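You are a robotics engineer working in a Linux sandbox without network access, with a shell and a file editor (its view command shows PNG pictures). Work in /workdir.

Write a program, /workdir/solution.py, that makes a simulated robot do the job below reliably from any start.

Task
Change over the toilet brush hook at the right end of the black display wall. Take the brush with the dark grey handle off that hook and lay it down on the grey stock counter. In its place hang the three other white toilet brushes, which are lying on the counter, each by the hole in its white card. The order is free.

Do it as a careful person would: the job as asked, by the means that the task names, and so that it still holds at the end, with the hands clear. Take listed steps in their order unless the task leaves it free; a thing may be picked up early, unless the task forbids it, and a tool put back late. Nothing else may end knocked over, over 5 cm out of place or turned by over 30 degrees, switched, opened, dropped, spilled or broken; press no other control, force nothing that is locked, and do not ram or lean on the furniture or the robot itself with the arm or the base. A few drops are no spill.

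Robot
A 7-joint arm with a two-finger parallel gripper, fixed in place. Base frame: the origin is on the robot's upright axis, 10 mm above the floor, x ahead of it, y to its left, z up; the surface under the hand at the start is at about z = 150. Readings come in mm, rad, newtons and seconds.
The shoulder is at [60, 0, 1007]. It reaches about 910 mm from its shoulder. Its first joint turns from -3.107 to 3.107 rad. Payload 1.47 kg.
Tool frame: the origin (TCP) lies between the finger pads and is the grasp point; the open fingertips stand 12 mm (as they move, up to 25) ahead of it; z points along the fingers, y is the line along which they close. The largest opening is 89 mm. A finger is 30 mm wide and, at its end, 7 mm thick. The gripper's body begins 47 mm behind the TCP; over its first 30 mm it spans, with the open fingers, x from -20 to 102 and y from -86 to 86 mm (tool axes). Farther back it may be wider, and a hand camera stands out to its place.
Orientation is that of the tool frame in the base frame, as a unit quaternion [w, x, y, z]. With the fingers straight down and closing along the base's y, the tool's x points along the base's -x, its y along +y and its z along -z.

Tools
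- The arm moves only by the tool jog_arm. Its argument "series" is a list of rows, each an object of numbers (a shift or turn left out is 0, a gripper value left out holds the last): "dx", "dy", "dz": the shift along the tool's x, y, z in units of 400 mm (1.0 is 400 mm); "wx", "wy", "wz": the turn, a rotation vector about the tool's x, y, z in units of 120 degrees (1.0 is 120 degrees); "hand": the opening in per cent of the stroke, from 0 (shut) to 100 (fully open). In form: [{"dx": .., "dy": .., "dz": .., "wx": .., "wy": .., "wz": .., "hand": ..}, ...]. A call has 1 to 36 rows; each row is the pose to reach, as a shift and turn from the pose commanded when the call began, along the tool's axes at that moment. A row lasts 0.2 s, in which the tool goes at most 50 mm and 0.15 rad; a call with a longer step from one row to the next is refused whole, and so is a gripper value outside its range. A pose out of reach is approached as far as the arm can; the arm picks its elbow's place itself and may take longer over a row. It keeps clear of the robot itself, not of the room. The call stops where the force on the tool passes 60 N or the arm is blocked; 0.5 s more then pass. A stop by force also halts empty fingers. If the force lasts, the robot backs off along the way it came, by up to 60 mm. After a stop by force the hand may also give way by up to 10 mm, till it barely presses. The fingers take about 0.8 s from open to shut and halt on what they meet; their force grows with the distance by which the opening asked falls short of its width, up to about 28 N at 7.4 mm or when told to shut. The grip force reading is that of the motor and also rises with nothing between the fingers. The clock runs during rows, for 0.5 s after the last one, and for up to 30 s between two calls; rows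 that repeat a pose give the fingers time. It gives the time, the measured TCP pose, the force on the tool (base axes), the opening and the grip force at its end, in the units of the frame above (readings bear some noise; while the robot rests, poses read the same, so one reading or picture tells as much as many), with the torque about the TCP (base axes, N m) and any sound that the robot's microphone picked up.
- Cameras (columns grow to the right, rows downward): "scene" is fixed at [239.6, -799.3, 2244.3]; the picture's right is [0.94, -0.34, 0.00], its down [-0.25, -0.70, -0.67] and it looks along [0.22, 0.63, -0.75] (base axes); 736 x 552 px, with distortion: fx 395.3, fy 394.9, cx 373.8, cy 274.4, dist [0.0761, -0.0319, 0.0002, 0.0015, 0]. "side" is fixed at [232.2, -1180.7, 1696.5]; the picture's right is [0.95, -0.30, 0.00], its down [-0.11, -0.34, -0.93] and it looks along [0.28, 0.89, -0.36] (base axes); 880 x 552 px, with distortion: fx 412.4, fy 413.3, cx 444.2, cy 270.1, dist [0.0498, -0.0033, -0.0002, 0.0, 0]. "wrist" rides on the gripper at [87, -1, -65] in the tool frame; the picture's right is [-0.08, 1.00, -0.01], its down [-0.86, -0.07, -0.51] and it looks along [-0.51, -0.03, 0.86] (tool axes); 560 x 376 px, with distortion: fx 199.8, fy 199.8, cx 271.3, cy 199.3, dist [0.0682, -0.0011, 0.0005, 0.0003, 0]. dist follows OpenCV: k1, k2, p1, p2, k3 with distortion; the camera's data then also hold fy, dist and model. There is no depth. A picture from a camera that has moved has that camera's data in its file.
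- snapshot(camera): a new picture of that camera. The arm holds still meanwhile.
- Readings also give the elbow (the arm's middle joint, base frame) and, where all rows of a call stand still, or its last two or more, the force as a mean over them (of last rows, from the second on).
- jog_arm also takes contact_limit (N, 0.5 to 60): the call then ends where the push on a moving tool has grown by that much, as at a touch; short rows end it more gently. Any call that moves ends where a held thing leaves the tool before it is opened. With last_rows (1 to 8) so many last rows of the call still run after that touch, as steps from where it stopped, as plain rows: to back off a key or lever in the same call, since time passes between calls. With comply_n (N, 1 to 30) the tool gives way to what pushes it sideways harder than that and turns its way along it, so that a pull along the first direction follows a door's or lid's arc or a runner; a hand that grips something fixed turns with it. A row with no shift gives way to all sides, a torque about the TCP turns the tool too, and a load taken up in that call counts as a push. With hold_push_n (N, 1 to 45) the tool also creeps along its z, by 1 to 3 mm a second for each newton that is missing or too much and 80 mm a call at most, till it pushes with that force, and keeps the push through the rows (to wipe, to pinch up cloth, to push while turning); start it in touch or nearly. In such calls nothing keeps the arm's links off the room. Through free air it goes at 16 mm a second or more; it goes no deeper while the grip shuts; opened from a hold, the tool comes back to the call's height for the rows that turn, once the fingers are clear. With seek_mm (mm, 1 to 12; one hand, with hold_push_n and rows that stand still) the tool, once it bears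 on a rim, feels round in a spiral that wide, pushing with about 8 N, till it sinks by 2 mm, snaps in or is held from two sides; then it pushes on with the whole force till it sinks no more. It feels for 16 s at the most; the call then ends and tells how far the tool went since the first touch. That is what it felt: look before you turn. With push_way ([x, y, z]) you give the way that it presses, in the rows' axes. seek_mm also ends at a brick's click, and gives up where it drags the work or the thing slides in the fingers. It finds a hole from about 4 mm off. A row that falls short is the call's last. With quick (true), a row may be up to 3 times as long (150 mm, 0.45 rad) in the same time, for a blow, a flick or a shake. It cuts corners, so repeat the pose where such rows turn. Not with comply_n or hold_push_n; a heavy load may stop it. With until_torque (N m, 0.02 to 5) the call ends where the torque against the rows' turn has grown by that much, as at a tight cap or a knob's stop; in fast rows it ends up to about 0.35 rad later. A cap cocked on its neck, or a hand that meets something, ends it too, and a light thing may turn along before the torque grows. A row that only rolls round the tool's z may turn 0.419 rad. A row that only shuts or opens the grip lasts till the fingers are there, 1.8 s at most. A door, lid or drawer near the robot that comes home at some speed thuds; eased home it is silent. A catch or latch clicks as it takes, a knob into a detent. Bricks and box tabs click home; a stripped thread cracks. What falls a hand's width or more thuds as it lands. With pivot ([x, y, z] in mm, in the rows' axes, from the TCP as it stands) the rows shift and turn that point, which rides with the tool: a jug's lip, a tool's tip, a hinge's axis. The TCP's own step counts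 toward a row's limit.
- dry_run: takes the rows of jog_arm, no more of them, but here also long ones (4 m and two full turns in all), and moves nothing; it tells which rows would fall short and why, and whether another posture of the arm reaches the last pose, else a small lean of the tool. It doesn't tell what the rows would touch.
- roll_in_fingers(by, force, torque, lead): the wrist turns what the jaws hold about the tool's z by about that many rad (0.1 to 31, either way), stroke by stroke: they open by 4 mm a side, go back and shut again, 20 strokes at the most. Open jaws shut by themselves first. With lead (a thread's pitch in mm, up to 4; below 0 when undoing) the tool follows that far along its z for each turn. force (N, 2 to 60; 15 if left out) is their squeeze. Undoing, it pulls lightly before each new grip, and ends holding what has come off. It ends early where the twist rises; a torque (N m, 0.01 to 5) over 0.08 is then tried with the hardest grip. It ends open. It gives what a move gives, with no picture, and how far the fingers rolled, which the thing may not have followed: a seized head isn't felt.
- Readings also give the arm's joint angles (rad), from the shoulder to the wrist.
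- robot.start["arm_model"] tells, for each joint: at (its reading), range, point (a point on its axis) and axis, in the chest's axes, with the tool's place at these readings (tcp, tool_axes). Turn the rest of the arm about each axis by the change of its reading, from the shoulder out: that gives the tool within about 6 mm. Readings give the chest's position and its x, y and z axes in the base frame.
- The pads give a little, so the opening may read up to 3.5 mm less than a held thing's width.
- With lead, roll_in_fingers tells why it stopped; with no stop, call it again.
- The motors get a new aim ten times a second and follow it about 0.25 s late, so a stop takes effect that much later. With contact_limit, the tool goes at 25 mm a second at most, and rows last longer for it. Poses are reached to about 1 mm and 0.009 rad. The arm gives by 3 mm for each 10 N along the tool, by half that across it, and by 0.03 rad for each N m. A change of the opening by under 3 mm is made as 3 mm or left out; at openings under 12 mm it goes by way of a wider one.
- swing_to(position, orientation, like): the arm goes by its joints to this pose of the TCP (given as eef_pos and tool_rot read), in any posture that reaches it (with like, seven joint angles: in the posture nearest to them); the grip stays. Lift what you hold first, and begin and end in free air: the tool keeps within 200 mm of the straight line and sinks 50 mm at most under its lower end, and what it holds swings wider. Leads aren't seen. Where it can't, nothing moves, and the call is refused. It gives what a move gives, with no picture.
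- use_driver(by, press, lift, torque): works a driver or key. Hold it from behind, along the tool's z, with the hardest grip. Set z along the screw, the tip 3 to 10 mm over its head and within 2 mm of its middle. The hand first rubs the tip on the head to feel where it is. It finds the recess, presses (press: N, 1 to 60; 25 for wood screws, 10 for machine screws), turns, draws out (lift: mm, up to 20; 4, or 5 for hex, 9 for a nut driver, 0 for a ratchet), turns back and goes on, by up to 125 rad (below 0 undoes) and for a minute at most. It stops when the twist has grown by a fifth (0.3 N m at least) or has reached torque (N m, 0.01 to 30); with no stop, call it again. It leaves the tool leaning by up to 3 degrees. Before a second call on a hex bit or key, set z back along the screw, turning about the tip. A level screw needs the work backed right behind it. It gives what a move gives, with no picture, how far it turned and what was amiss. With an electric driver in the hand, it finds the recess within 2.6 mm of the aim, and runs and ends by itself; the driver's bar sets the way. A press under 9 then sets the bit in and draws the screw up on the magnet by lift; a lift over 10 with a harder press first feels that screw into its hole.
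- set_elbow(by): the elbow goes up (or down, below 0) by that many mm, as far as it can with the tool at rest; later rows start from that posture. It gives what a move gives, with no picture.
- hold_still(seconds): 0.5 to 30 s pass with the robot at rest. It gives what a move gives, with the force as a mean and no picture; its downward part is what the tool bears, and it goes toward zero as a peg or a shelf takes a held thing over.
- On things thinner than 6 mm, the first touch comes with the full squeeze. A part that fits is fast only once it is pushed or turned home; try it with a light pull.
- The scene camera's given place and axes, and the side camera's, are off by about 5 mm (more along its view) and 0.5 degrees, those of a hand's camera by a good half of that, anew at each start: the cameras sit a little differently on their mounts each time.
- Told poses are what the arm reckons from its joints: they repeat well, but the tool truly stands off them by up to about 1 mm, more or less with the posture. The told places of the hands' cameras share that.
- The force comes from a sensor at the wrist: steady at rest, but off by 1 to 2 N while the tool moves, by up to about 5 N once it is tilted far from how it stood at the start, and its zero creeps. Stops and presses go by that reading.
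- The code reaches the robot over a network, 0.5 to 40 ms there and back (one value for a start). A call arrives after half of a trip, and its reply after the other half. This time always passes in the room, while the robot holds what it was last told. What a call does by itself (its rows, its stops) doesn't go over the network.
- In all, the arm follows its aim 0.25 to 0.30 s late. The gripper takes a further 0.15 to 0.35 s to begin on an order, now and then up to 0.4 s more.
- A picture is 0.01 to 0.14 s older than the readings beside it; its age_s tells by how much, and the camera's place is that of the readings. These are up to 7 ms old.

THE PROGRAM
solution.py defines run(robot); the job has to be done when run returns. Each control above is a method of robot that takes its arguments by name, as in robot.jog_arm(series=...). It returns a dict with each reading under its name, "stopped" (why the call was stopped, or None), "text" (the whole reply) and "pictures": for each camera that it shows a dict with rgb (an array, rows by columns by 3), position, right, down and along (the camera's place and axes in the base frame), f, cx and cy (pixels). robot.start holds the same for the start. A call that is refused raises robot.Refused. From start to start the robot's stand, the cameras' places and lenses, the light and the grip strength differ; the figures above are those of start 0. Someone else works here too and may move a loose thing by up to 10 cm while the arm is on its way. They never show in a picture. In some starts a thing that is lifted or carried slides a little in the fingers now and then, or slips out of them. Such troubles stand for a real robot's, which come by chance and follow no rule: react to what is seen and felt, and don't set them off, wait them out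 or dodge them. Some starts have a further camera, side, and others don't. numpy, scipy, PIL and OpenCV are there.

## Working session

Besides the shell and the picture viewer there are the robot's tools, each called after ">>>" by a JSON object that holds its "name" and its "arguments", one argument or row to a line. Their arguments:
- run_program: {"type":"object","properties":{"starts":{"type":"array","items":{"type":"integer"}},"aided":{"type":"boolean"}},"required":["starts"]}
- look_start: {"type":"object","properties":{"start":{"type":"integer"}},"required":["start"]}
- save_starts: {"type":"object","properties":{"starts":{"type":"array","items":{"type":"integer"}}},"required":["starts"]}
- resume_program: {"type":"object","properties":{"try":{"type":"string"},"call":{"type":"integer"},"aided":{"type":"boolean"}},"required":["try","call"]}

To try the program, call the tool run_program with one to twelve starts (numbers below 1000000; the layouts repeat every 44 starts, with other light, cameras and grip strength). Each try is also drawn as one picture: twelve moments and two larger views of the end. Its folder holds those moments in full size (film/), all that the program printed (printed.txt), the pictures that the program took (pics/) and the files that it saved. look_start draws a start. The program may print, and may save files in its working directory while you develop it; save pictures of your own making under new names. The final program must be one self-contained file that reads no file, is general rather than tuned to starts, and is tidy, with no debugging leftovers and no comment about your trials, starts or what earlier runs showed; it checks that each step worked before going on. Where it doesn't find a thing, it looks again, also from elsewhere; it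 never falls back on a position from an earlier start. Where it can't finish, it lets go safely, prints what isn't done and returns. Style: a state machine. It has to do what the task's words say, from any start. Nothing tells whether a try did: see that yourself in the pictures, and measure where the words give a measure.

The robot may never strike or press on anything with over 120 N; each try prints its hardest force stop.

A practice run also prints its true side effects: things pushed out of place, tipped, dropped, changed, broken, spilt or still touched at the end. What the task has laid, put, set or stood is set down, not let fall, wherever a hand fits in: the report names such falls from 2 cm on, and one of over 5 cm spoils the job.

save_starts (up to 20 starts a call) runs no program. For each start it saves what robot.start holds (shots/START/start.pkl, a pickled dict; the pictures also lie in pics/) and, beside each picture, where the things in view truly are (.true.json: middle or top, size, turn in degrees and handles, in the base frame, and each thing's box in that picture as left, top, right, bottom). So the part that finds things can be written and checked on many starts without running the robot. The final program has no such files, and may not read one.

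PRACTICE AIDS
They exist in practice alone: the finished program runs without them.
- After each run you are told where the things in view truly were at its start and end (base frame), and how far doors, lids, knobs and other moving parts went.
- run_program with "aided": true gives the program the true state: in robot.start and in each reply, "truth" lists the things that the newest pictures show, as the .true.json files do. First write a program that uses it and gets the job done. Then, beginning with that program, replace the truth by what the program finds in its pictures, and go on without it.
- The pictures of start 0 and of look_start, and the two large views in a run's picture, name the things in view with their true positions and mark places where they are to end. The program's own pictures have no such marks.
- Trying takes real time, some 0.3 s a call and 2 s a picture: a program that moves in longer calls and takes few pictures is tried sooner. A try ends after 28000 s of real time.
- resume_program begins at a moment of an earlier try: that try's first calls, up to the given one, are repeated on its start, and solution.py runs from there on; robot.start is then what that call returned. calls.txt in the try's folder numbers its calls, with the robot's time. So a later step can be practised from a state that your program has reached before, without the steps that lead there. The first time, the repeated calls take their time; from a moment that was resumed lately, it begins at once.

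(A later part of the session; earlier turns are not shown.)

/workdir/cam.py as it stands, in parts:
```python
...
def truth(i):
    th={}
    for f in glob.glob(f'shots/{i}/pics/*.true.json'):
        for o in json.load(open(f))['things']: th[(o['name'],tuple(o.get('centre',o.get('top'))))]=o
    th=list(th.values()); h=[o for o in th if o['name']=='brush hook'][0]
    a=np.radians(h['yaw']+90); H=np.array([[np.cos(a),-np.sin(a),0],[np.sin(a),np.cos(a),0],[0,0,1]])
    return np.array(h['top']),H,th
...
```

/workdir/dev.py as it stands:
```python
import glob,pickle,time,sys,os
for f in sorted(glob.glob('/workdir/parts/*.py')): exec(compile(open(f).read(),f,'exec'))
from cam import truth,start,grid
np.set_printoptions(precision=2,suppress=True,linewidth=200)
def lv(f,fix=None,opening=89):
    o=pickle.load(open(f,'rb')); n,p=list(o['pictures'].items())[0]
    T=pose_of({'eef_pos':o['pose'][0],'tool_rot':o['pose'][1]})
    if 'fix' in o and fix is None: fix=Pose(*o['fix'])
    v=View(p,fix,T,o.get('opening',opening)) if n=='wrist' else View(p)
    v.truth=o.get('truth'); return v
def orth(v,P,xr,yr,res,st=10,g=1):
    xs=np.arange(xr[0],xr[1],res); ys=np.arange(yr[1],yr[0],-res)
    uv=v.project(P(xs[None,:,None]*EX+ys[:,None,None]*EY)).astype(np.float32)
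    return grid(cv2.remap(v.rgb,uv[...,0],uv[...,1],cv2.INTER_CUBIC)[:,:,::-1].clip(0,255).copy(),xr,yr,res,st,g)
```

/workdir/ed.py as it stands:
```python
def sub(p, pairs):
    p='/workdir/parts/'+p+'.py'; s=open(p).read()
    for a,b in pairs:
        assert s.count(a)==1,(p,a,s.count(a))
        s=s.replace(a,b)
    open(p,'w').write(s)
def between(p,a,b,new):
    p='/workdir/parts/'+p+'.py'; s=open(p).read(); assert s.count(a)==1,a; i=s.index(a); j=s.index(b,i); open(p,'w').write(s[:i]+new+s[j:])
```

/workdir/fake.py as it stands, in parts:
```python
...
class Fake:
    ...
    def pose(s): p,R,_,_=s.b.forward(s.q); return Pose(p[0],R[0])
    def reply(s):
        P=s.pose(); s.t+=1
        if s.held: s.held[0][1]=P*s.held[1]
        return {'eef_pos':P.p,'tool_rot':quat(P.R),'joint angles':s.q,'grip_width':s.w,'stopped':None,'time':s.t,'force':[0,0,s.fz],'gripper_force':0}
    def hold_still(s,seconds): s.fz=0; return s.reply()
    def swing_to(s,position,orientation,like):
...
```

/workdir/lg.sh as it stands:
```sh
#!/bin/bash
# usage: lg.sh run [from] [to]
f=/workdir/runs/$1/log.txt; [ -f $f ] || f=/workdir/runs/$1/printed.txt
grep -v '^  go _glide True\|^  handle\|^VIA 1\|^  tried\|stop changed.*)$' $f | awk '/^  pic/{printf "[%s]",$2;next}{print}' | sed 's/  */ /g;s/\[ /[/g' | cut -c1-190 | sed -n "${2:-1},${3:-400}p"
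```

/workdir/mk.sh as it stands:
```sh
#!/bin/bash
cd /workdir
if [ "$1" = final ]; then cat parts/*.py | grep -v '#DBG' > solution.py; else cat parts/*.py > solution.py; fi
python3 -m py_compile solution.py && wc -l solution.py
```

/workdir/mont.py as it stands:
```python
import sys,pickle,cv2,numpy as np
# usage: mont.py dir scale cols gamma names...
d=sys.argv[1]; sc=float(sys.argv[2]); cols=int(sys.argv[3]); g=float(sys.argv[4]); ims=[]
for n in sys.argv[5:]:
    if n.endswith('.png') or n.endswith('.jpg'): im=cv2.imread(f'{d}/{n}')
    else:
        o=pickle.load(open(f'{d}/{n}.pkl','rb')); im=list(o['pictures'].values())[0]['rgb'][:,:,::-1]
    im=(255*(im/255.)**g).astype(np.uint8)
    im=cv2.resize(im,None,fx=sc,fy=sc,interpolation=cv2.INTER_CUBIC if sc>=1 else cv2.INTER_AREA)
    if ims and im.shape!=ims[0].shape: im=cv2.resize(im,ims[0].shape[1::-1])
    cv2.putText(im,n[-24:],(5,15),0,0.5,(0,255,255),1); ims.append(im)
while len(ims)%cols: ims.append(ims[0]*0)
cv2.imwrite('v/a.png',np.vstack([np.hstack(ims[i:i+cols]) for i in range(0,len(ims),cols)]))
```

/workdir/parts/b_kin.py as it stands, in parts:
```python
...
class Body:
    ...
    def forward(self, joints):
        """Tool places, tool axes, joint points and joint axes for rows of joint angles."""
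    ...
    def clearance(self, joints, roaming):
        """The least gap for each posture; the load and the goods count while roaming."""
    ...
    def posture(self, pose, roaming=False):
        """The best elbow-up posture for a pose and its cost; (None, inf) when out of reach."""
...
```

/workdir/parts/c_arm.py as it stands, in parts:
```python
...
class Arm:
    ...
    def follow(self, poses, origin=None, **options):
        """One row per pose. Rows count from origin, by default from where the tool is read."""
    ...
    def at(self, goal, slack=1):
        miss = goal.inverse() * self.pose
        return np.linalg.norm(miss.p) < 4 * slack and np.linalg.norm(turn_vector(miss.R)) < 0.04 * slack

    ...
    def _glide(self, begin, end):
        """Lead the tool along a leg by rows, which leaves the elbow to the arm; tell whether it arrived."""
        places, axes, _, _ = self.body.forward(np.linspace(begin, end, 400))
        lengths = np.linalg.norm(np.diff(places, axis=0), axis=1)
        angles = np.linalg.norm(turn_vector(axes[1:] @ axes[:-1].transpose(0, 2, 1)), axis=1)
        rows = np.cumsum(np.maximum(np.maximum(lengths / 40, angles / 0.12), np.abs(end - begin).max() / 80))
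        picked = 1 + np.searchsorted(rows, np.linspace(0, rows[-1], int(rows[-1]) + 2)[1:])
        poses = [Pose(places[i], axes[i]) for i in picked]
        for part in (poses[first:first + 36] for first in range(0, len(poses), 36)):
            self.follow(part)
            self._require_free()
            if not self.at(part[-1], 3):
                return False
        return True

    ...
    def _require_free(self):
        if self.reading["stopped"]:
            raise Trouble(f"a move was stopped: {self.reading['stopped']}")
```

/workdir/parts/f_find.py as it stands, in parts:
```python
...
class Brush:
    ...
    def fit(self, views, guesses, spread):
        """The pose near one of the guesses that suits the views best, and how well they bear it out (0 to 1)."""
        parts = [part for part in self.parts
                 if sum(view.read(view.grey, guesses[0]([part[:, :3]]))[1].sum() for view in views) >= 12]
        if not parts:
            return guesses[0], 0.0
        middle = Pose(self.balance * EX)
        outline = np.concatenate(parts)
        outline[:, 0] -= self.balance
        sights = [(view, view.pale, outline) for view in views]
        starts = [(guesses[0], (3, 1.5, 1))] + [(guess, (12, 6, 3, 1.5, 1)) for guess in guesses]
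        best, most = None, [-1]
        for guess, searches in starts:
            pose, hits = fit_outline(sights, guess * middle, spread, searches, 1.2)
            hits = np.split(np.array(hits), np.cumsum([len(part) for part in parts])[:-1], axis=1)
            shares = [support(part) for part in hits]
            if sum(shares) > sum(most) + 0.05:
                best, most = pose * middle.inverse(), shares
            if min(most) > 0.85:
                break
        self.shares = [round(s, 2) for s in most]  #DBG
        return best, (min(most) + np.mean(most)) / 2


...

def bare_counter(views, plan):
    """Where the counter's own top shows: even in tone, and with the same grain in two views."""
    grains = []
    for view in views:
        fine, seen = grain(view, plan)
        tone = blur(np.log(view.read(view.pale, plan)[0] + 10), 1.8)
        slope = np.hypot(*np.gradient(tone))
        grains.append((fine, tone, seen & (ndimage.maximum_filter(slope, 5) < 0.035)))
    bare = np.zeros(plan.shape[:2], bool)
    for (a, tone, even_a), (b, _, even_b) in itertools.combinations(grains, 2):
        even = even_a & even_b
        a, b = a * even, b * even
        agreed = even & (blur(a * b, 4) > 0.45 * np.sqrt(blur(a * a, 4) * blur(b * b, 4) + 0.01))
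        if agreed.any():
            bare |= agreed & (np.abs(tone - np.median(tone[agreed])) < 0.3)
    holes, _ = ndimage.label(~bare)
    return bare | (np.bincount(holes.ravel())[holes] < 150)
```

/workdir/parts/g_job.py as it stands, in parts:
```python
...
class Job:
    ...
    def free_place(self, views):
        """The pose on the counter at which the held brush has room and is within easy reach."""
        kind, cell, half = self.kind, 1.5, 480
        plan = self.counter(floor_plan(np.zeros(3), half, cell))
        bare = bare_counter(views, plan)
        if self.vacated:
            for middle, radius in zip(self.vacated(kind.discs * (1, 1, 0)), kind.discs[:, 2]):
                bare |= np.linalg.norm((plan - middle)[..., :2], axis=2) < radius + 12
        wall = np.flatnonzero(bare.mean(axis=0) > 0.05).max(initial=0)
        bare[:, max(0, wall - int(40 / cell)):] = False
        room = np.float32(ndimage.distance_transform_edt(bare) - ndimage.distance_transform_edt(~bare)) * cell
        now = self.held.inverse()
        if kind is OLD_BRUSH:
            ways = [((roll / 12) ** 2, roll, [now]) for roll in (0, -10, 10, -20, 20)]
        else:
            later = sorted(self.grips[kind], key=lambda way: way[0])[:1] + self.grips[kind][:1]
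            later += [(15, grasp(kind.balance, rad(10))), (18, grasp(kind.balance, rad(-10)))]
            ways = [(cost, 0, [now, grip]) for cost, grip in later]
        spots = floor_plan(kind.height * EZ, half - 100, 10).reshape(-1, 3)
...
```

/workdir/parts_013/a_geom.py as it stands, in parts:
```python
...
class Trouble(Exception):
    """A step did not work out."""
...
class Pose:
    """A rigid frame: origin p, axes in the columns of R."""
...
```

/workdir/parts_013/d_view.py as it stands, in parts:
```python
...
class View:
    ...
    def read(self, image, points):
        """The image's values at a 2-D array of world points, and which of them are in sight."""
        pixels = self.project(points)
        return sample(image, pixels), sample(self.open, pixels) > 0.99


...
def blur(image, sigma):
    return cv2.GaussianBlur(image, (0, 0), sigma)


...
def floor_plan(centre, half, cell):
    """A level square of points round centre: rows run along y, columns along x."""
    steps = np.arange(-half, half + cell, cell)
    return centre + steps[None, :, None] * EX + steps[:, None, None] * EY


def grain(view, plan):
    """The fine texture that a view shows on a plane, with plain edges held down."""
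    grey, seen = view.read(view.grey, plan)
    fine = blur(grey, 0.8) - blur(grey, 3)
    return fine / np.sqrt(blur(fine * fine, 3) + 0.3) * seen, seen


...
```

```bash
cd /workdir && cp -r parts parts_016 && for r in runs/016*; do echo $r glides $(grep -c 'go _glide' $r/log.txt) swings $(grep -c 'go _swing' $r/log.txt); grep 'go _swing\|go _glide False\|REFUSED\|MISS' $r/log.txt | sed 's/  */ /g' | cut -c1-170; done; grep -h 'go _glide' runs/016_start21/log.txt | sed 's/  */ /g;s/go _glide//' | cut -c1-150
```

```text
runs/016_start16 glides 55 swings 5
 go _swing True 2 s want [ 0.4 -0.4 0. 1.5 -1.3 0.5 1.1] err [-0. -0. 0. 0. 0. -0. -0.] cost [0. 0.1] 
 go _swing True 8 s want [ 1.1 -0.6 -0.6 1.6 -2.3 0.4 1.8] err [ 0. -0. -0. 0. -0. -0. 0.] cost [0.6 0.6] 
 go _swing True 2 s want [ 0.8 -0.7 0. 2.3 -2. 1.2 1.7] err [-0. -0. 0. 0. 0. -0. 0.] cost [0. 0.] 
 go _swing True 2 s want [ 0.8 -0.8 0. 2.3 -1.9 1.2 1.7] err [-0. -0. 0. 0. 0. -0. 0.] cost [0. 0.] 
 go _swing True 2 s want [ 0.8 -0.8 0. 2.3 -2. 1.2 1.7] err [-0. 0. 0. -0. 0. -0. 0.] cost [0. 0.] 
runs/016_start21 glides 45 swings 1
 go _swing True 5 s want [ 1.8 -0.7 -0.3 1.8 -2.4 1.6 1.1] err [-0.1 0. 0. -0. 0.1 -0. 0. ] cost [0.1 0.3] 
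runs/016_start24 glides 50 swings 2
 go _swing True 5 s want [ 2. -0.8 -0.3 1.8 -2.3 1.6 0.9] err [-0.1 0. 0. -0. 0.1 -0.1 0. ] cost [0.7 0.8] 
 go _swing True 8 s want [ 0.5 -1.2 0.3 2.4 -1.6 1. 1.5] err [-0. -0. 0. 0. 0. -0. 0.] cost [1.6 1.6] 
runs/016_start6 glides 52 swings 1
 go _swing True 12 s want [ 2.5 -0.5 -0.6 1.7 -2.5 0.6 1.8] err [-0.1 0. 0. -0. 0. -0. 0. ] cost [1.1 1.4] 
  True 9 s want [ 0.2 -0.6 -0.6 1.9 -0.7 1.6 1.2] err [ 0.1 -0. -0. -0. -0. 0. 0. ] cost [0.1 0.1] 
  True 2 s want [-0.9 -0.2 0. 1.8 -0.4 0.9 0.8] err [ 1.2 -0.2 -1. -0. -0.4 0.2 0.2] cost [0. 0.3] 
  True 2 s want [-0.4 -0.3 0. 1.9 -0.5 1.1 1. ] err [ 0.9 -0.1 -0.7 -0. -0.3 0.2 0.2] cost [0. 0.1] 
  True 4 s want [-1.2 -0.3 0. 2. 0.7 1.2 -1.4] err [ 1.8 -1. -1. -0. -1.5 0. 1. ] cost [0. 0.3] 
  True 5 s want [-0.9 -0.1 0. 1.6 -0.1 1.6 -2.4] err [ 1.8 -0.6 -1.1 -0.1 -0.7 0.3 0.6] cost [0. 0.3] 
  True 12 s want [-1.7 -0.6 0.3 2.3 2.3 2.5 -1.2] err [ 2.1 -0.5 -1. -0. -1.1 -1.3 -0.2] cost [0. 0.1] 
  True 6 s want [-1.8 -0.4 0. 2.1 2.1 2.5 -1.2] err [ 1.8 -0.7 -0.7 -0. -1. -1.2 -0.1] cost [0. 0.2] 
  True 6 s want [-1.7 -0.5 0. 1.6 2. 2.4 -1. ] err [ 1.7 -0.4 -0.5 0. -1. -0.9 0. ] cost [0. 0.1] 
  True 13 s want [ 1.8 -0.7 -0.3 1.8 -2.4 1.6 1.1] err [-2. -0.1 0.7 -0.1 1. -1. 0.4] cost [ 0.1 20. ] 
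  True 3 s want [ 1.7 -1. -0.3 2. -2.4 1.1 1.3] err [ 0.1 -0. -0. -0. -0. 0. -0. ] cost [1.1 1.1] 
  True 2 s want [ 2. -1.1 -0.3 2.3 -2.5 1.6 1.2] err [-0.3 0.1 0.1 -0. 0.1 -0.2 0.2] cost [1. 1.3] 
  True 4 s want [ 1.2 -1.1 -0.3 2.5 -2.6 0.9 1.8] err [ 0.4 -0.2 -0.1 0. -0.1 0.2 -0.4] cost [1.4 1.1] 
  True 2 s want [ 1.4 -0.8 0. 2.4 -2.2 1.5 1.7] err [ 0.4 -0. -0.2 0. -0.1 0.2 -0.1] cost [0. 0.] 
  True 2 s want [ 0.8 -0.8 0.3 2.5 -2.2 1.3 2.1] err [ 0.9 -0. -0.6 0.1 -0.3 0.4 -0.3] cost [0.2 0.7] 
  True 9 s want [-1.7 -0.6 0.6 1.9 0.1 1.3 0.5] err [ 3. -0.7 -1.2 -0.1 -1.6 1.2 1.1] cost [0.1 0.1] 
  True 4 s want [-0.8 -0.1 0. 1.7 -0.5 1.1 1. ] err [ 2.1 -1.1 -0.9 -0.1 -1.3 1. 0.3] cost [0. 0.2] 
  True 4 s want [-0.4 -0.3 0. 1.9 -0.5 1.1 1. ] err [ 1.9 -0.8 -0.8 -0.1 -1. 0.9 0.5] cost [0. 0.2] 
  True 6 s want [-0.7 0.2 0. 1.1 -0.2 1.5 0.5] err [ 2.4 -1.1 -1.1 -0.1 -1.3 0.6 0.4] cost [0. 0.4] 
  True 3 s want [ 0.3 -0.6 -0.3 2. -0.8 1.6 1.4] err [ 1. -0.4 -0.4 -0.1 -0.4 0.6 0.3] cost [0. 0.1] 
  True 4 s want [-1.1 -0.1 0. 1.6 -0.2 1.3 0.5] err [ 2.2 -1. -0.8 -0.1 -1.3 0.9 0.6] cost [0. 0.2] 
  True 9 s want [-1.6 0.7 0.3 1. 0.6 1.3 -1.5] err [ 2.8 -2.3 -1.2 -0.1 -2. 0.3 0.7] cost [0. 0.5] 
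  True 10 s want [ 2. -0.8 -0.3 1.8 -2.4 1.4 1.1] err [-0.6 0.1 0.2 -0. 0.3 -0.3 0.2] cost [0.7 2. ] 
  True 2 s want [ 1.7 -1. -0.3 2. -2.4 1.1 1.3] err [-0.4 0.1 0.1 -0. 0.1 -0.2 0.2] cost [1.1 1.5] 
  True 2 s want [ 2. -1.1 -0.3 2.3 -2.6 1.6 1.2] err [-0.7 0.1 0.2 -0.1 0.3 -0.4 0.4] cost [1.1 1.9] 
  True 8 s want [-1.7 -0.6 0.6 1.9 0.1 1.3 0.5] err [ 2.5 -0.3 -1.3 -0.1 -1.2 0.6 0.9] cost [0.1 0.2] 
  True 3 s want [-0.9 -0.2 0. 1.8 -0.4 1. 0.8] err [ 1.8 -0.7 -1. -0.1 -0.9 0.7 0.4] cost [0. 0.3] 
  True 3 s want [-0.4 -0.3 0. 1.9 -0.5 1.1 1. ] err [ 1.5 -0.4 -0.9 -0.1 -0.7 0.5 0.4] cost [0. 0.3] 
  True 8 s want [-0.7 0.6 0. 1. -0.4 2.1 2.4] err [ 0.6 0.2 -1.1 0. 0.5 -0.1 -0.4] cost [0. 0.4] 
  True 9 s want [ 2.3 -0.9 -0.3 2.5 -2.5 2.5 1. ] err [-1.1 0. 0.6 -0.1 0.7 -0.7 0.4] cost [3. 6.5] 
  True 14 s want [-1.7 -0.6 0.6 1.9 0.1 1.3 0.5] err [ 2.1 -0.1 -1.3 -0.1 -1. 0.4 0.8] cost [0.1 0.1] 
  True 2 s want [-0.9 -0.2 0. 1.8 -0.4 1. 0.8] err [ 1.4 -0.3 -1.1 -0.1 -0.5 0.3 0.3] cost [0. 0.4] 
  True 2 s want [-0.4 -0.3 0. 1.9 -0.5 1.1 1. ] err [ 1. -0.2 -0.8 -0. -0.4 0.2 0.2] cost [0. 0.2] 
  True 8 s want [-1.7 -0.4 0.6 2.3 1. 1. -1.5] err [ 2.2 -0.7 -1.7 0. -1.9 -0.1 1.3] cost [0.1 0.4] 
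  True 9 s want [ 2.3 -0.9 -0.3 2.5 -2.5 2.4 1. ] err [-1.8 -0.2 0.8 -0.1 1. -1.2 0.5] cost [2.8 9.5] 
  True 12 s want [-1.7 -0.6 0.6 1.9 0.1 1.3 0.5] err [ 2.2 -0.1 -1.3 -0.1 -1. 0.4 0.8] cost [0.1 0.1] 
  True 3 s want [-0.9 -0.2 0. 1.8 -0.4 1. 0.8] err [ 1.5 -0.4 -1.1 -0.1 -0.6 0.4 0.3] cost [0. 0.4] 
  True 3 s want [-0.4 -0.3 0. 1.9 -0.5 1.1 1. ] err [ 1.2 -0.2 -0.8 -0.1 -0.4 0.3 0.3] cost [0. 0.2] 
  True 7 s want [-0.7 0.7 -0.3 0.7 -0.1 1.9 2.2] err [ 0.2 0.1 -0.7 -0. 0.4 0. -0.2] cost [3.8 4.1] 
  True 9 s want [ 2.6 -1. -0.3 2.4 -2.5 2.5 0.9] err [-1.2 0.1 0.4 -0.1 0.8 -0.8 0.4] cost [2.3 3.7] 
  True 18 s want [-1.8 -0.6 0.3 2.2 2.1 2.5 -1.3] err [ 2.8 -0.9 -0.9 0.1 -1.9 -1.8 0.6] cost [0. 0.1] 
  True 8 s want [-1.8 -0.4 0. 2.1 2.1 2.5 -1.2] err [ 2.4 -1.2 -0.6 0.1 -1.7 -1.6 0.4] cost [0. 0.1] 
  True 7 s want [-1.7 -0.5 0. 1.6 2. 2.4 -1. ] err [ 2.2 -0.6 -0.4 0.1 -1.6 -1.2 0.4] cost [0. 0.1] 
  True 9 s want [-1.7 -0.6 0.6 1.9 0.1 1.3 0.5] err [ 1.4 0.1 -0.9 -0. -0.6 0.1 0.5] cost [0.1 2.2] 
  True 4 s want [-0.9 -0.2 0. 1.8 -0.4 1. 0.8] err [ 0.5 -0. -0.4 -0. -0.1 0. 0.1] cost [0. 0.] 
  True 2 s want [-0.4 -0.3 0. 1.9 -0.5 1.1 1. ] err [ 0.2 -0. -0.1 0. -0.1 0. 0. ] cost [0. 0.] 
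```

```bash
cd /workdir && ./lg.sh 016_start21 | grep -v 'without\|lying\|hole at'
```

```text
== SURVEY 0.0
[1][2][3][4][5]calib [1.16 0.02 -2.06] [-0.04 0.15 0.28] h 917.29 n [124, 130, 109, 75, 136, 112, 70, 109, 76, 72] res 0.13 arm 3.4
counter [-98.6 -651.6 -749.7] [0. 0. -0.]
== FIND_OLD 27.5
[6][7][8]hanging [('[-113.2 4.9 -140.9] [-0.5 0.8 -0.1]', np.float64(0.89)), ('[-101.8 8.6 35.5] [0.1 -0.2 -0.1]', np.float64(0.61)), ('[56.2 257.6 -353.9] [-0. 0.4 -0.1]', np.float64(0.08))
 go _swing True 5 s want [1.8 -0.7 -0.3 1.8 -2.4 1.6 1.1] err [-0.1 0. 0. -0. 0.1 -0. 0. ] cost [0.1 0.3] 
[9][10][11][12][13]old [-112.9 2.4 -139.8] [0.9 0.5 -0.1] 0.95 eye [-111.7 0.2 -3.3] [0. 0. -0.] hook [-135.3 0.1 -3.7] [-0. -0. -0.1] 0.98
== UNHOOK 79.3
[14] grip 20.0 [0.1, 0.1, -1.1] 23.9
[15] held [0.94, 0.89] hole [157.7 -0.3 168.6] d [-2.7 -0.9 0.4] [0. -1.4 0.1] 20.0
 depth 23.355209866655287 [-113.1 2.8 -135.5] [0.9 0.5 -0.1]
[16] held [0.94, 0.89] hole [158.8 0. 167.2] d [-2.8 -0.9 0.5] [0. -1.8 -0. ] 20.0
== LAY_DOWN 105.5
[17][18][19][20] held [0.73, 0.89] hole [149.5 0.2 186. ] d [3.8 -0.8 -2.3] [0. 2.5 -0.1] 20.0
[21][22][23] place [-138.8 -891.6 -731.7] [0. 0. -0.]
[24] held [0.95, 0.89] hole [151.4 -0.2 184.7] d [0.4 0.3 -1.1] [-0. -0.9 0. ] 20.0
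 laid at -3.6 True [0.2, 0.2, -0.3]
[25] old lies [-45.8 -891.2 -740.9] [0. 0. -0.] 0.9113475177304964
== MEASURE_HOOK 155.8
[26][27][28]hook [-135.8 -0.2 -3.8] [-0. 0.1 -0. ] 0.98
== PICK 169.2
 take True [-242.2 -626.5 -737.2] [-0.2 0.6 179.8] [-113. 0. 19.] 40 True
[32] again [-242.2 -625.1 -736.6] [-0.6 0.3 179.8] 0.96
[33] again [-242. -624.9 -736.8] [-0.9 0.3 179.9] 0.96
 grip 18.7 [-0.1, 0.0, 0.0] 24.0
[34] held [0.89, 0.96, 0.95] hole [186.9 0.2 180.9] d [0.9 -0.6 -1.6] [0.2 -0.5 -0.1] 18.7
== HANG 204.7
 attitude [0. 13. 0.]
[35] held [0.63, 0.96, 0.95] hole [186. 0. 179.3] d [-1.7 0.7 1. ] [-0.8 0.1 -0.1] 18.7
[36] held [0.71, 0.96, 0.95] hole [185.8 0.1 179.2] d [-0.2 0. 0.5] [0.1 0.1 -0. ] 18.7
[37] held [0.74, 0.96, 0.95] hole [185.6 0.2 179.6] d [0.1 0.1 -0.1] [-0.1 0.1 -0.1] 18.7
[38] held [0.94, 0.96, 0.95] hole [185.4 0.5 179.5] d [-0.2 -0.5 0.3] [0. 0.1 0.1] 18.7
 slid None [0.1, 0.0, -1.8] [-6.5 -0.4 -3. ] [0. -0.1 -0.3]
 borne [0.4, -0.1, 1.5] [128.3 -0.7 -3.4]
[39] hangs [124.8 -0.8 -5.2] [0.98, 0.98, 0.95] [-14. -2.4 -154.4] [-0.5 1.2 0.1]
== PICK 246.3
VIA 2 lack 0 off 1.2 [34. 65.] [1.3 -0.76 -0.04 2.54 -2.32 1.53 1.89] [-1.72 -0.58 0.6 1.92 0.12 1.33 0.48]
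 take True [19.2 -559.1 -739.3] [-1.9 0.8 -0.4] [-113. 0. 19.] 40 True
[43] again [19.7 -558. -739.6] [-1.6 0.9 -0.2] 0.96
[44] again [20.2 -557.5 -739.9] [-1.5 0.9 -0.1] 0.96
 grip 18.7 [0.0, -0.4, -0.1] 24.4
[45] held [0.83, 0.96, 0.95] hole [186.4 -1.8 180.8] d [0.6 -0.5 -0.9] [0.1 -0.3 0.1] 18.7
== HANG 283.8
 attitude [0. 13. 0.]
[46] held [0.57, 0.96, 0.95] hole [186. -0.6 179.8] d [-1. 0.5 0.8] [-0.2 0.1 -0.4] 18.7
[47] held [0.51, 0.96, 0.95] hole [186. -0.5 179.7] d [0. 0. 0.3] [0.1 0.1 -0. ] 18.7
[48] held [0.78, 0.96, 0.95] hole [185.7 -0.5 179.6] d [-0.3 -0.4 0.1] [0.1 0. 0.1] 18.7
[49] held [0.81, 0.96, 0.95] hole [185.9 -0.3 179.8] d [0.2 -0.2 -0.2] [0. -0. -0.] 18.7
 slid None [0.2, -0.2, -1.9] [-51.8 0.9 -4.5] [-0.1 0.5 0.5]
 borne [0.4, -0.3, -0.3] [83.5 0.8 -3.4]
[50] hangs [80.8 0.7 -4.1] [0.98, 0.98, 0.95] [-57.4 -2.4 -153.2] [-1.1 1. 0.6]
== PICK 322.0
VIA 2 lack 2 off 1.04 [36. 65.] [0.54 -0.87 0.44 2.48 -2.1 1.1 2.15] [-1.72 -0.58 0.6 1.92 0.12 1.33 0.48]
 take False [-183.4 -728.6 -734.5] [1.5 0. 179.8] [-111. 0. 18.] 20 True
[54] again [-184.3 -727.3 -734.4] [1.6 -0. 179.7] 0.96
[55] again [-183. -727.4 -734.6] [1.2 -0. 179.8] 0.96
 grip 19.3 [0.4, -0.4, 0.0] 24.3
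[56] held [0.77, 0.9, 0.95] hole [234.9 1.2 102.2] d [-0.2 -0.7 -3. ] [0.1 -1.4 -0.1] 19.3
== HANG 357.6
 attitude [0. 7. 0.]
[57] held [0.95, 0.91, 0.95] hole [232.2 1. 107.5] d [-0.5 0. 6.3] [0. 2.7 0. ] 19.3
[58] held [0.84, 0.91, 0.95] hole [231.6 1. 108.3] d [-0.3 -0.3 1.1] [-0.2 0.5 0.1] 19.3
[59] held [0.89, 0.91, 0.95] hole [231.4 0.6 108.5] d [-0.1 0.3 0.1] [-0.1 0.1 0. ] 19.3
[60] held [0.87, 0.91, 0.93] hole [231.9 0.9 108.2] d [0.3 -0.2 0. ] [0.1 -0.1 -0. ] 19.3
 slid None [0.8, 0.0, -1.4] [-101.2 -0.5 -4. ] [0. 0.3 0.2]
 borne [0.6, -0.1, 1.2] [34.4 -0.4 -2.4]
[61] hangs [29.6 -0.3 -2.7] [0.82, 0.97, 0.93] [-109.7 1.8 -151.7] [0.9 1.4 -1.1]
== CHECK_HOOK 393.5
VIA 2 lack 7 off 1.63 [38. 55.] [1.45 -0.76 -0.04 2.38 -1.99 1.5 1.65] [-1.83 -0.62 0.3 2.18 2.12 2.46 -1.28]
[62][63][64] shaft [34.6 9. -253.2] 0.98
 shaft [83.3 -5.2 -253.2] 0.99
 shaft [127.8 -5.8 -253.2] 0.99
== CHECK_COUNTER 426.1
[65][66][67] old lies [-51.3 -894.4 -731.2] [-0. 0.3 -1.5] 0.7984532374100719
Done: the hook is changed over.
```

```bash
cd /workdir && ls runs/016*/map*; python3 mont.py runs 0.6 4 1 $(cd runs; ls 016*/map*)
```

```text
runs/016_start16/map020.png
runs/016_start16/map023.png
runs/016_start16/map045.png
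runs/016_start16/map063.png
runs/016_start21/map020.png
runs/016_start21/map023.png
runs/016_start24/map020.png
runs/016_start24/map023.png
runs/016_start24/map056.png
runs/016_start6/map020.png
runs/016_start6/map042.png
runs/016_start6/map060.png
```

View /workdir/v/a.png

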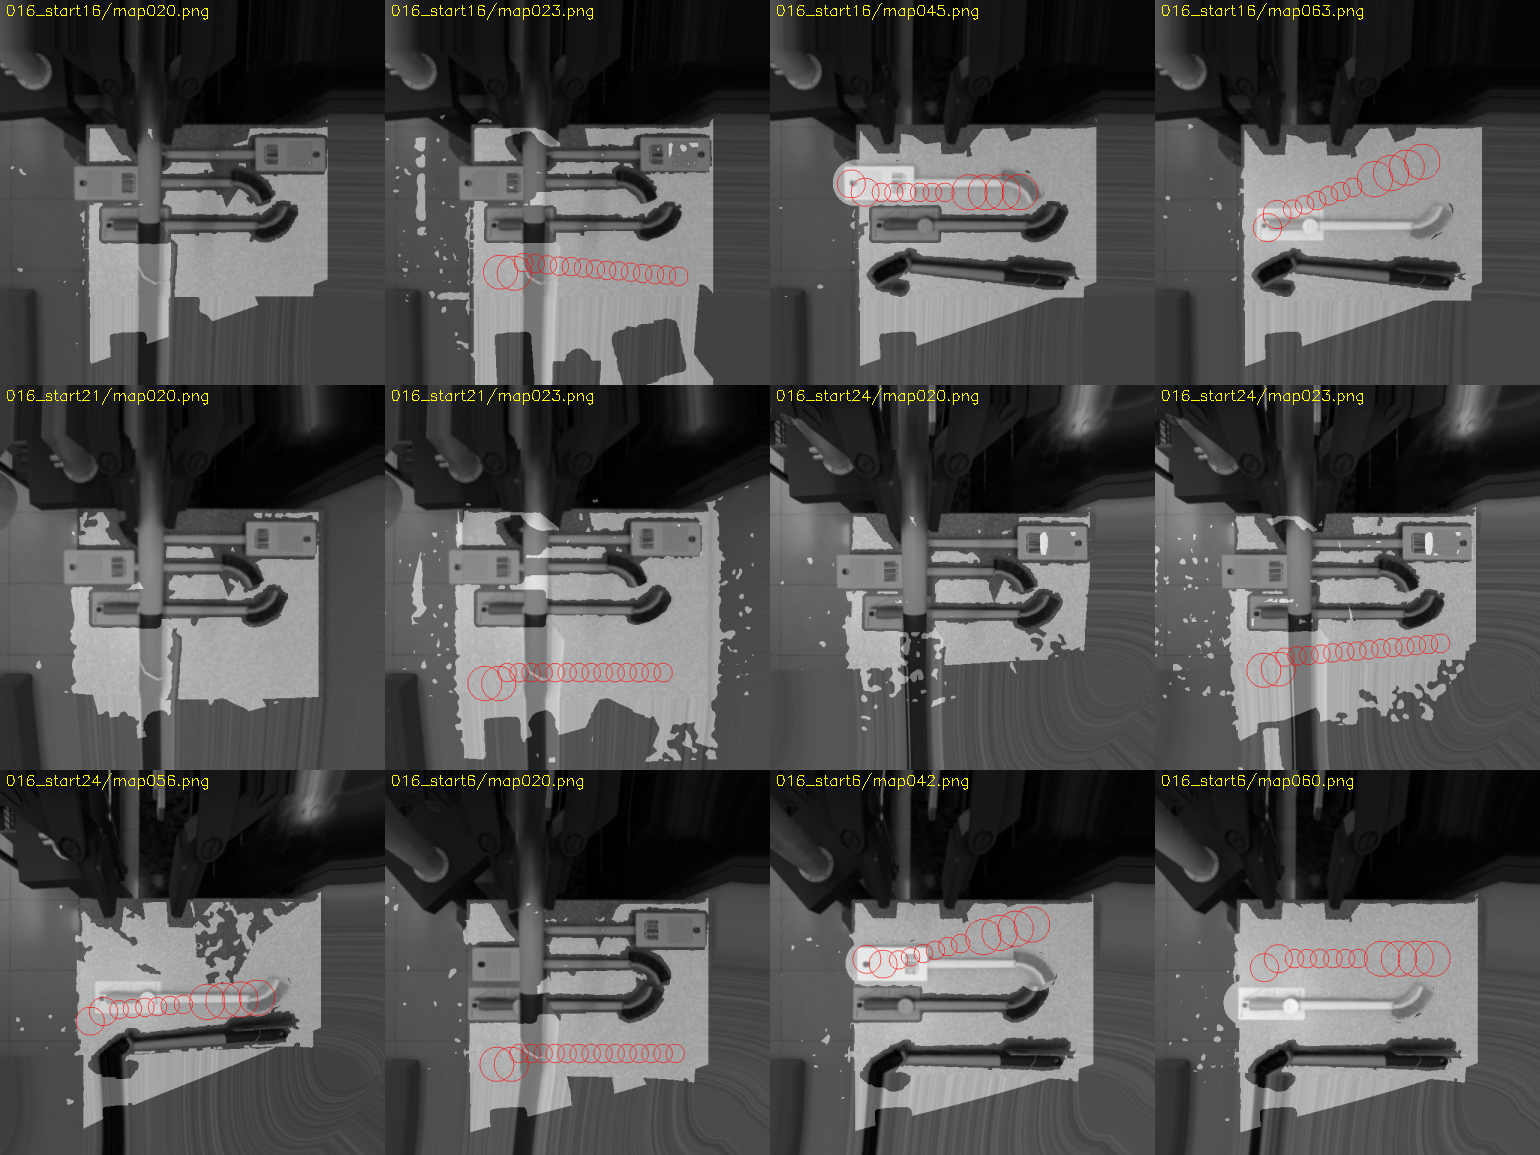

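```bash
cd /workdir && python3 - <<'E'
from ed import *
s=open('parts/f_find.py').read(); i=s.index('def bare_counter(')
s=s[:i]+'''def bare_counter(views, plan):
    """Where the counter's top is bare, and all of it. Its grain, alike in two views, tells its tone and extent."""
    fines, sights = zip(*(grain(view, plan) for view in views))
    tones = [blur(np.log(view.read(view.rgb, plan)[0] + 10), 1.8) for view in views]
    evens = [seen & (ndimage.maximum_filter(np.hypot(*np.gradient(tone.min(axis=2))), 5) < 0.035)
             for tone, seen in zip(tones, sights)]
    grained, top = np.zeros((2, *plan.shape[:2]), bool)
    for i, j in itertools.combinations(range(len(views)), 2):
        even = evens[i] & evens[j]
        a, b = fines[i] * even, fines[j] * even
        grained |= even & (blur(a * b, 5) > 0.35 * np.sqrt(blur(a * a, 5) * blur(b * b, 5) + 0.01))
    grained = ndimage.binary_opening(grained, iterations=10)
    if not grained.any():
        raise Trouble("the counter's top is not seen")
    rows, cols = np.nonzero(grained)
    top[:rows.max(), cols.min() + 10:max(0, cols.max() - 25)] = True
    votes = sum(even & (np.abs(tone - np.median(tone[grained & even], axis=0)).max(axis=2) < 0.25)
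                for tone, even in zip(tones, evens) if (grained & even).any())
    bare = (votes > 0) & (grained | (2 * votes >= sum(sights)))
    holes, _ = ndimage.label(~bare)
    return bare | (np.bincount(holes.ravel())[holes] < 150), top
'''
open('parts/f_find.py','w').write(s)
sub('g_job',[('bare = bare_counter(views, plan)','bare, top = bare_counter(views, plan)'),
('''        wall = np.flatnonzero(bare.mean(axis=0) > 0.05).max(initial=0)
        bare[:, max(0, wall - int(40 / cell)):] = False
''','''        bare &= top
''')])
sub('c_arm',[('''        places, axes, _, _ = self.body.forward(np.linspace(begin, end, 400))
''','''        places, axes, points, _ = self.body.forward(np.linspace(begin, end, 400))
'''),
('''        poses = [Pose(places[i], axes[i]) for i in picked]
        for part in (poses[first:first + 36] for first in range(0, len(poses), 36)):
            self.follow(part)
            self._require_free()
            if not self.at(part[-1], 3):
                return False
''','''        for part in np.array_split(picked, 1 + len(picked) // 18):
            poses = [Pose(places[i], axes[i]) for i in part]
            self.follow(poses)
            self._require_free()
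            if not self.at(poses[-1], 3):
                return False
            sag = points[part[-1], 3, 2] - self.body.forward(self.joints)[2][0, 3, 2]
            if (c := self.body.clearance(self.joints, True)[0]) < 15: print("  TIGHT", round(c), round(sag), self.joints)  #DBG
            if sag > 20:
                self.reading = self.robot.set_elbow(by=float(sag))
                self._require_free()
'''),
('"""Lead the tool along a leg by rows, which leaves the elbow to the arm; tell whether it arrived."""','"""Lead the tool along a leg by rows, keeping the elbow up; tell whether it arrived."""')])
s=open('fake.py').read().replace("        return b\n","        return b,b|True\n").replace("    def hold_still","    def set_elbow(s,by):\n        s.q=s.b.posture(s.pose())[0]; return s.reply()\n    def hold_still"); open('fake.py','w').write(s)
E
cat > t19.py <<'E'
exec(open('dev.py').read())
ims=[]
for r,n in [(16,17),(21,17),(24,17),(6,17),(16,39),(24,50),(6,36),(6,54)]:
    O,H,th=truth(r); C=Pose(O,H)*Pose((-115,-645,-750))
    vs=[lv(f'runs/016_start{r}/w{k:03d}.pkl') for k in range(n,n+3)]
    plan=C(floor_plan(np.zeros(3),480,1.5)); t=time.time(); b,top=bare_counter(vs,plan); print(time.time()-t)
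    im=np.dstack([vs[1].read(vs[1].grey,plan)[0]*.6]*3); im[...,1]+=90*(b&top); im[...,2]+=60*(b&~top); ims.append(cv2.resize(np.uint8(im)[::-1],None,fx=.6,fy=.6))
cv2.imwrite('v/a.png',np.vstack([np.hstack(ims[i:i+4]) for i in (0,4)]))
E
python3 t19.py
```

```text
0.38276243209838867
0.35973644256591797
0.326798677444458
0.3197009563446045
0.32103800773620605
0.3149855136871338
0.29393744468688965
0.32549309730529785
```

View /workdir/v/a.png

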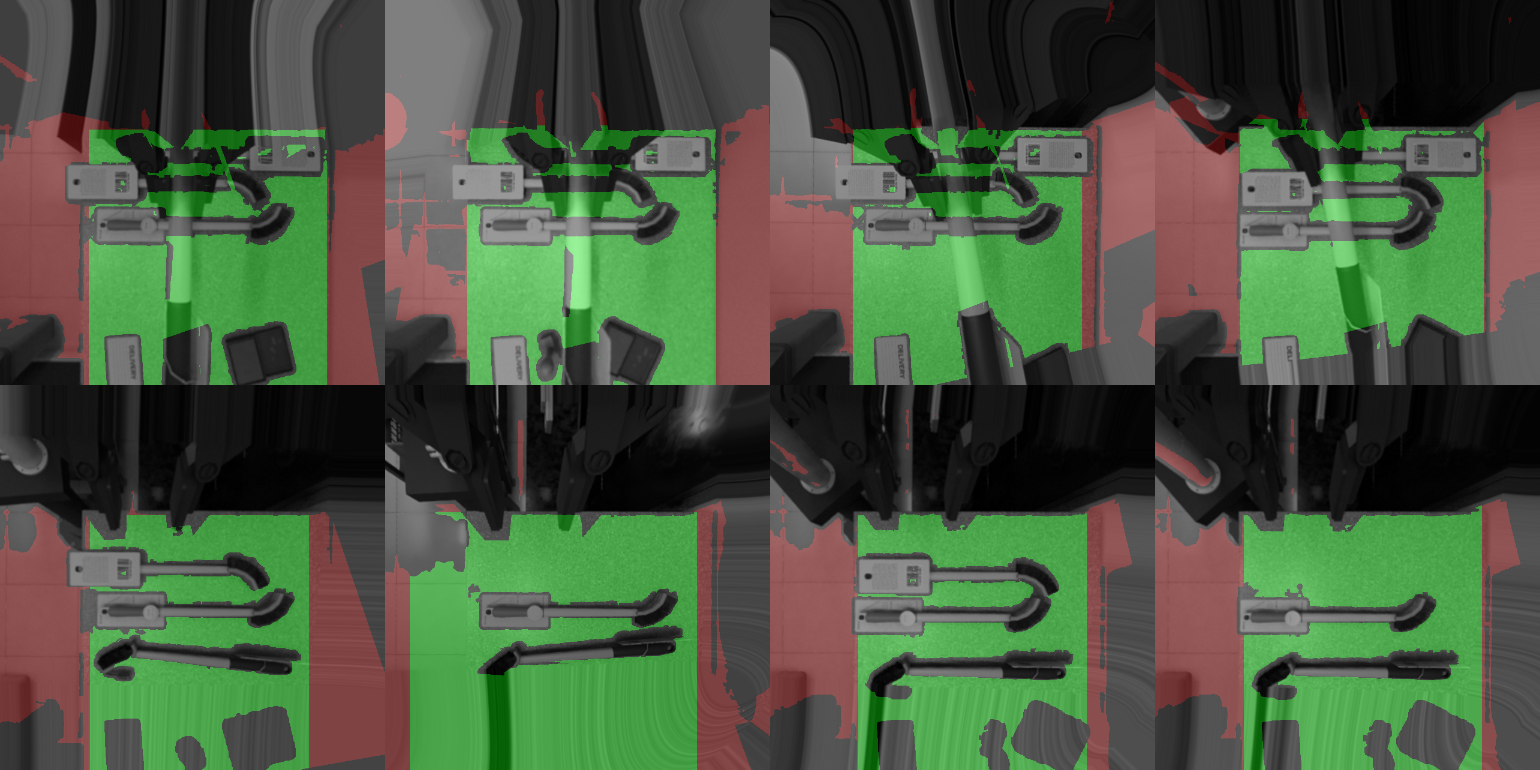

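```bash
cd /workdir && ./lg.sh 016_start24 | grep -n -A8 '\[49\]' | cut -c1-120; python3 mont.py runs/016_start24 0.9 3 1 w050 w051 w052
```

```text
62:[49] held [0.8, 0.95] hole [198.5 1.4 145. ] d [0. 0.1 0.4] [-0.1 0.1 -0. ] 19.1
63- slid None [-0.6, 0.6, -3.1] [-52.5 -0.9 -2.9] [0. -0.1 -0.4]
64- borne [-0.7, 0.7, -0.1] [81.4 -0.7 -3.5]
65-[50] hangs [75.7 -0.3 -3.1] [0.98, 0.98, 0.95] [-58.4 -3.9 -151.4] [-1.2 -0.1 0.1]
66-== PICK 297.8
67-[51][52][53] lying False [-187.2 -728.9 -736.1] [0.9 0.3 179.8] [0.85, 0.99, 0.98] 0.29
68- take False [-187.2 -728.9 -736.1] [0.9 0.3 179.8] [-108. 0. 15.] 0 False
69-[54] again [-186.7 -727.4 -736.5] [0.5 0.4 179.7] 0.96
70-[55] again [-186.7 -727.5 -737.1] [0.5 0.4 179.7] 0.96
```

View /workdir/v/a.png

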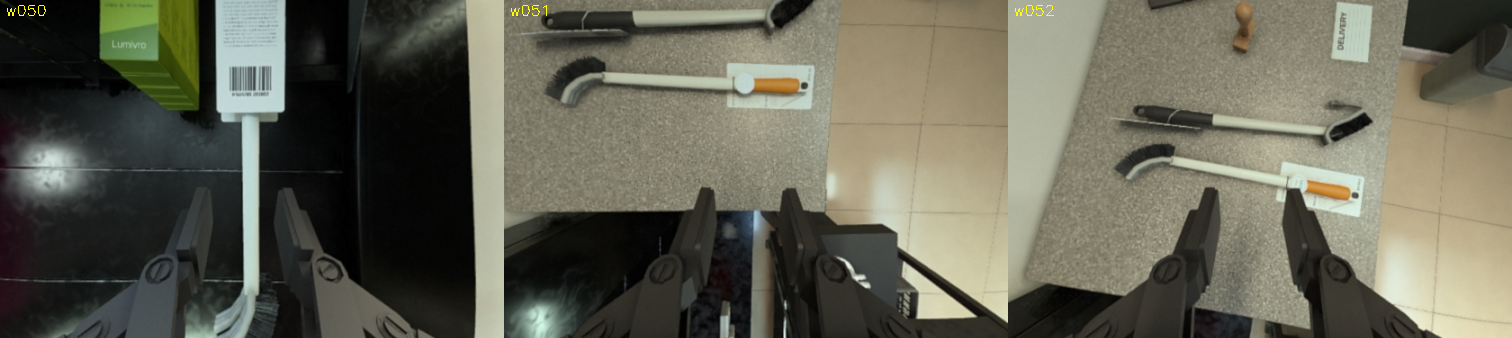

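```bash
cd /workdir && python3 - <<'E'
from ed import *
sub('f_find',[('''    rows, cols = np.nonzero(grained)
''','''    rows, cols = (np.flatnonzero(count > 0.12 * count.max()) for count in (grained.sum(axis=1), grained.sum(axis=0)))
''')])
sub('f_find',[('(min(most) + np.mean(most)) / 2','(min(most) + sum(most) / len(most)) / 2')])
E
./mk.sh; cat > sm.sh <<'E'
#!/bin/bash
# summary of anomalies
for r in /workdir/runs/$1*; do echo "## $(basename $r) glides $(grep -c 'go _glide' $r/log.txt) swings $(grep -c 'go _swing' $r/log.txt) $(grep '^==' $r/log.txt | awk '{printf "%s ", substr($2,1,1) tolower(substr($2,2,1))}')"
grep 'go _[a-z]* False\|REFUSED\|MISS\|TIGHT\|^[A-Z_]*: ' $r/log.txt | sed 's/  */ /g' | cut -c1-170; done
E
chmod +x sm.sh
```

```text
1373 solution.py
```

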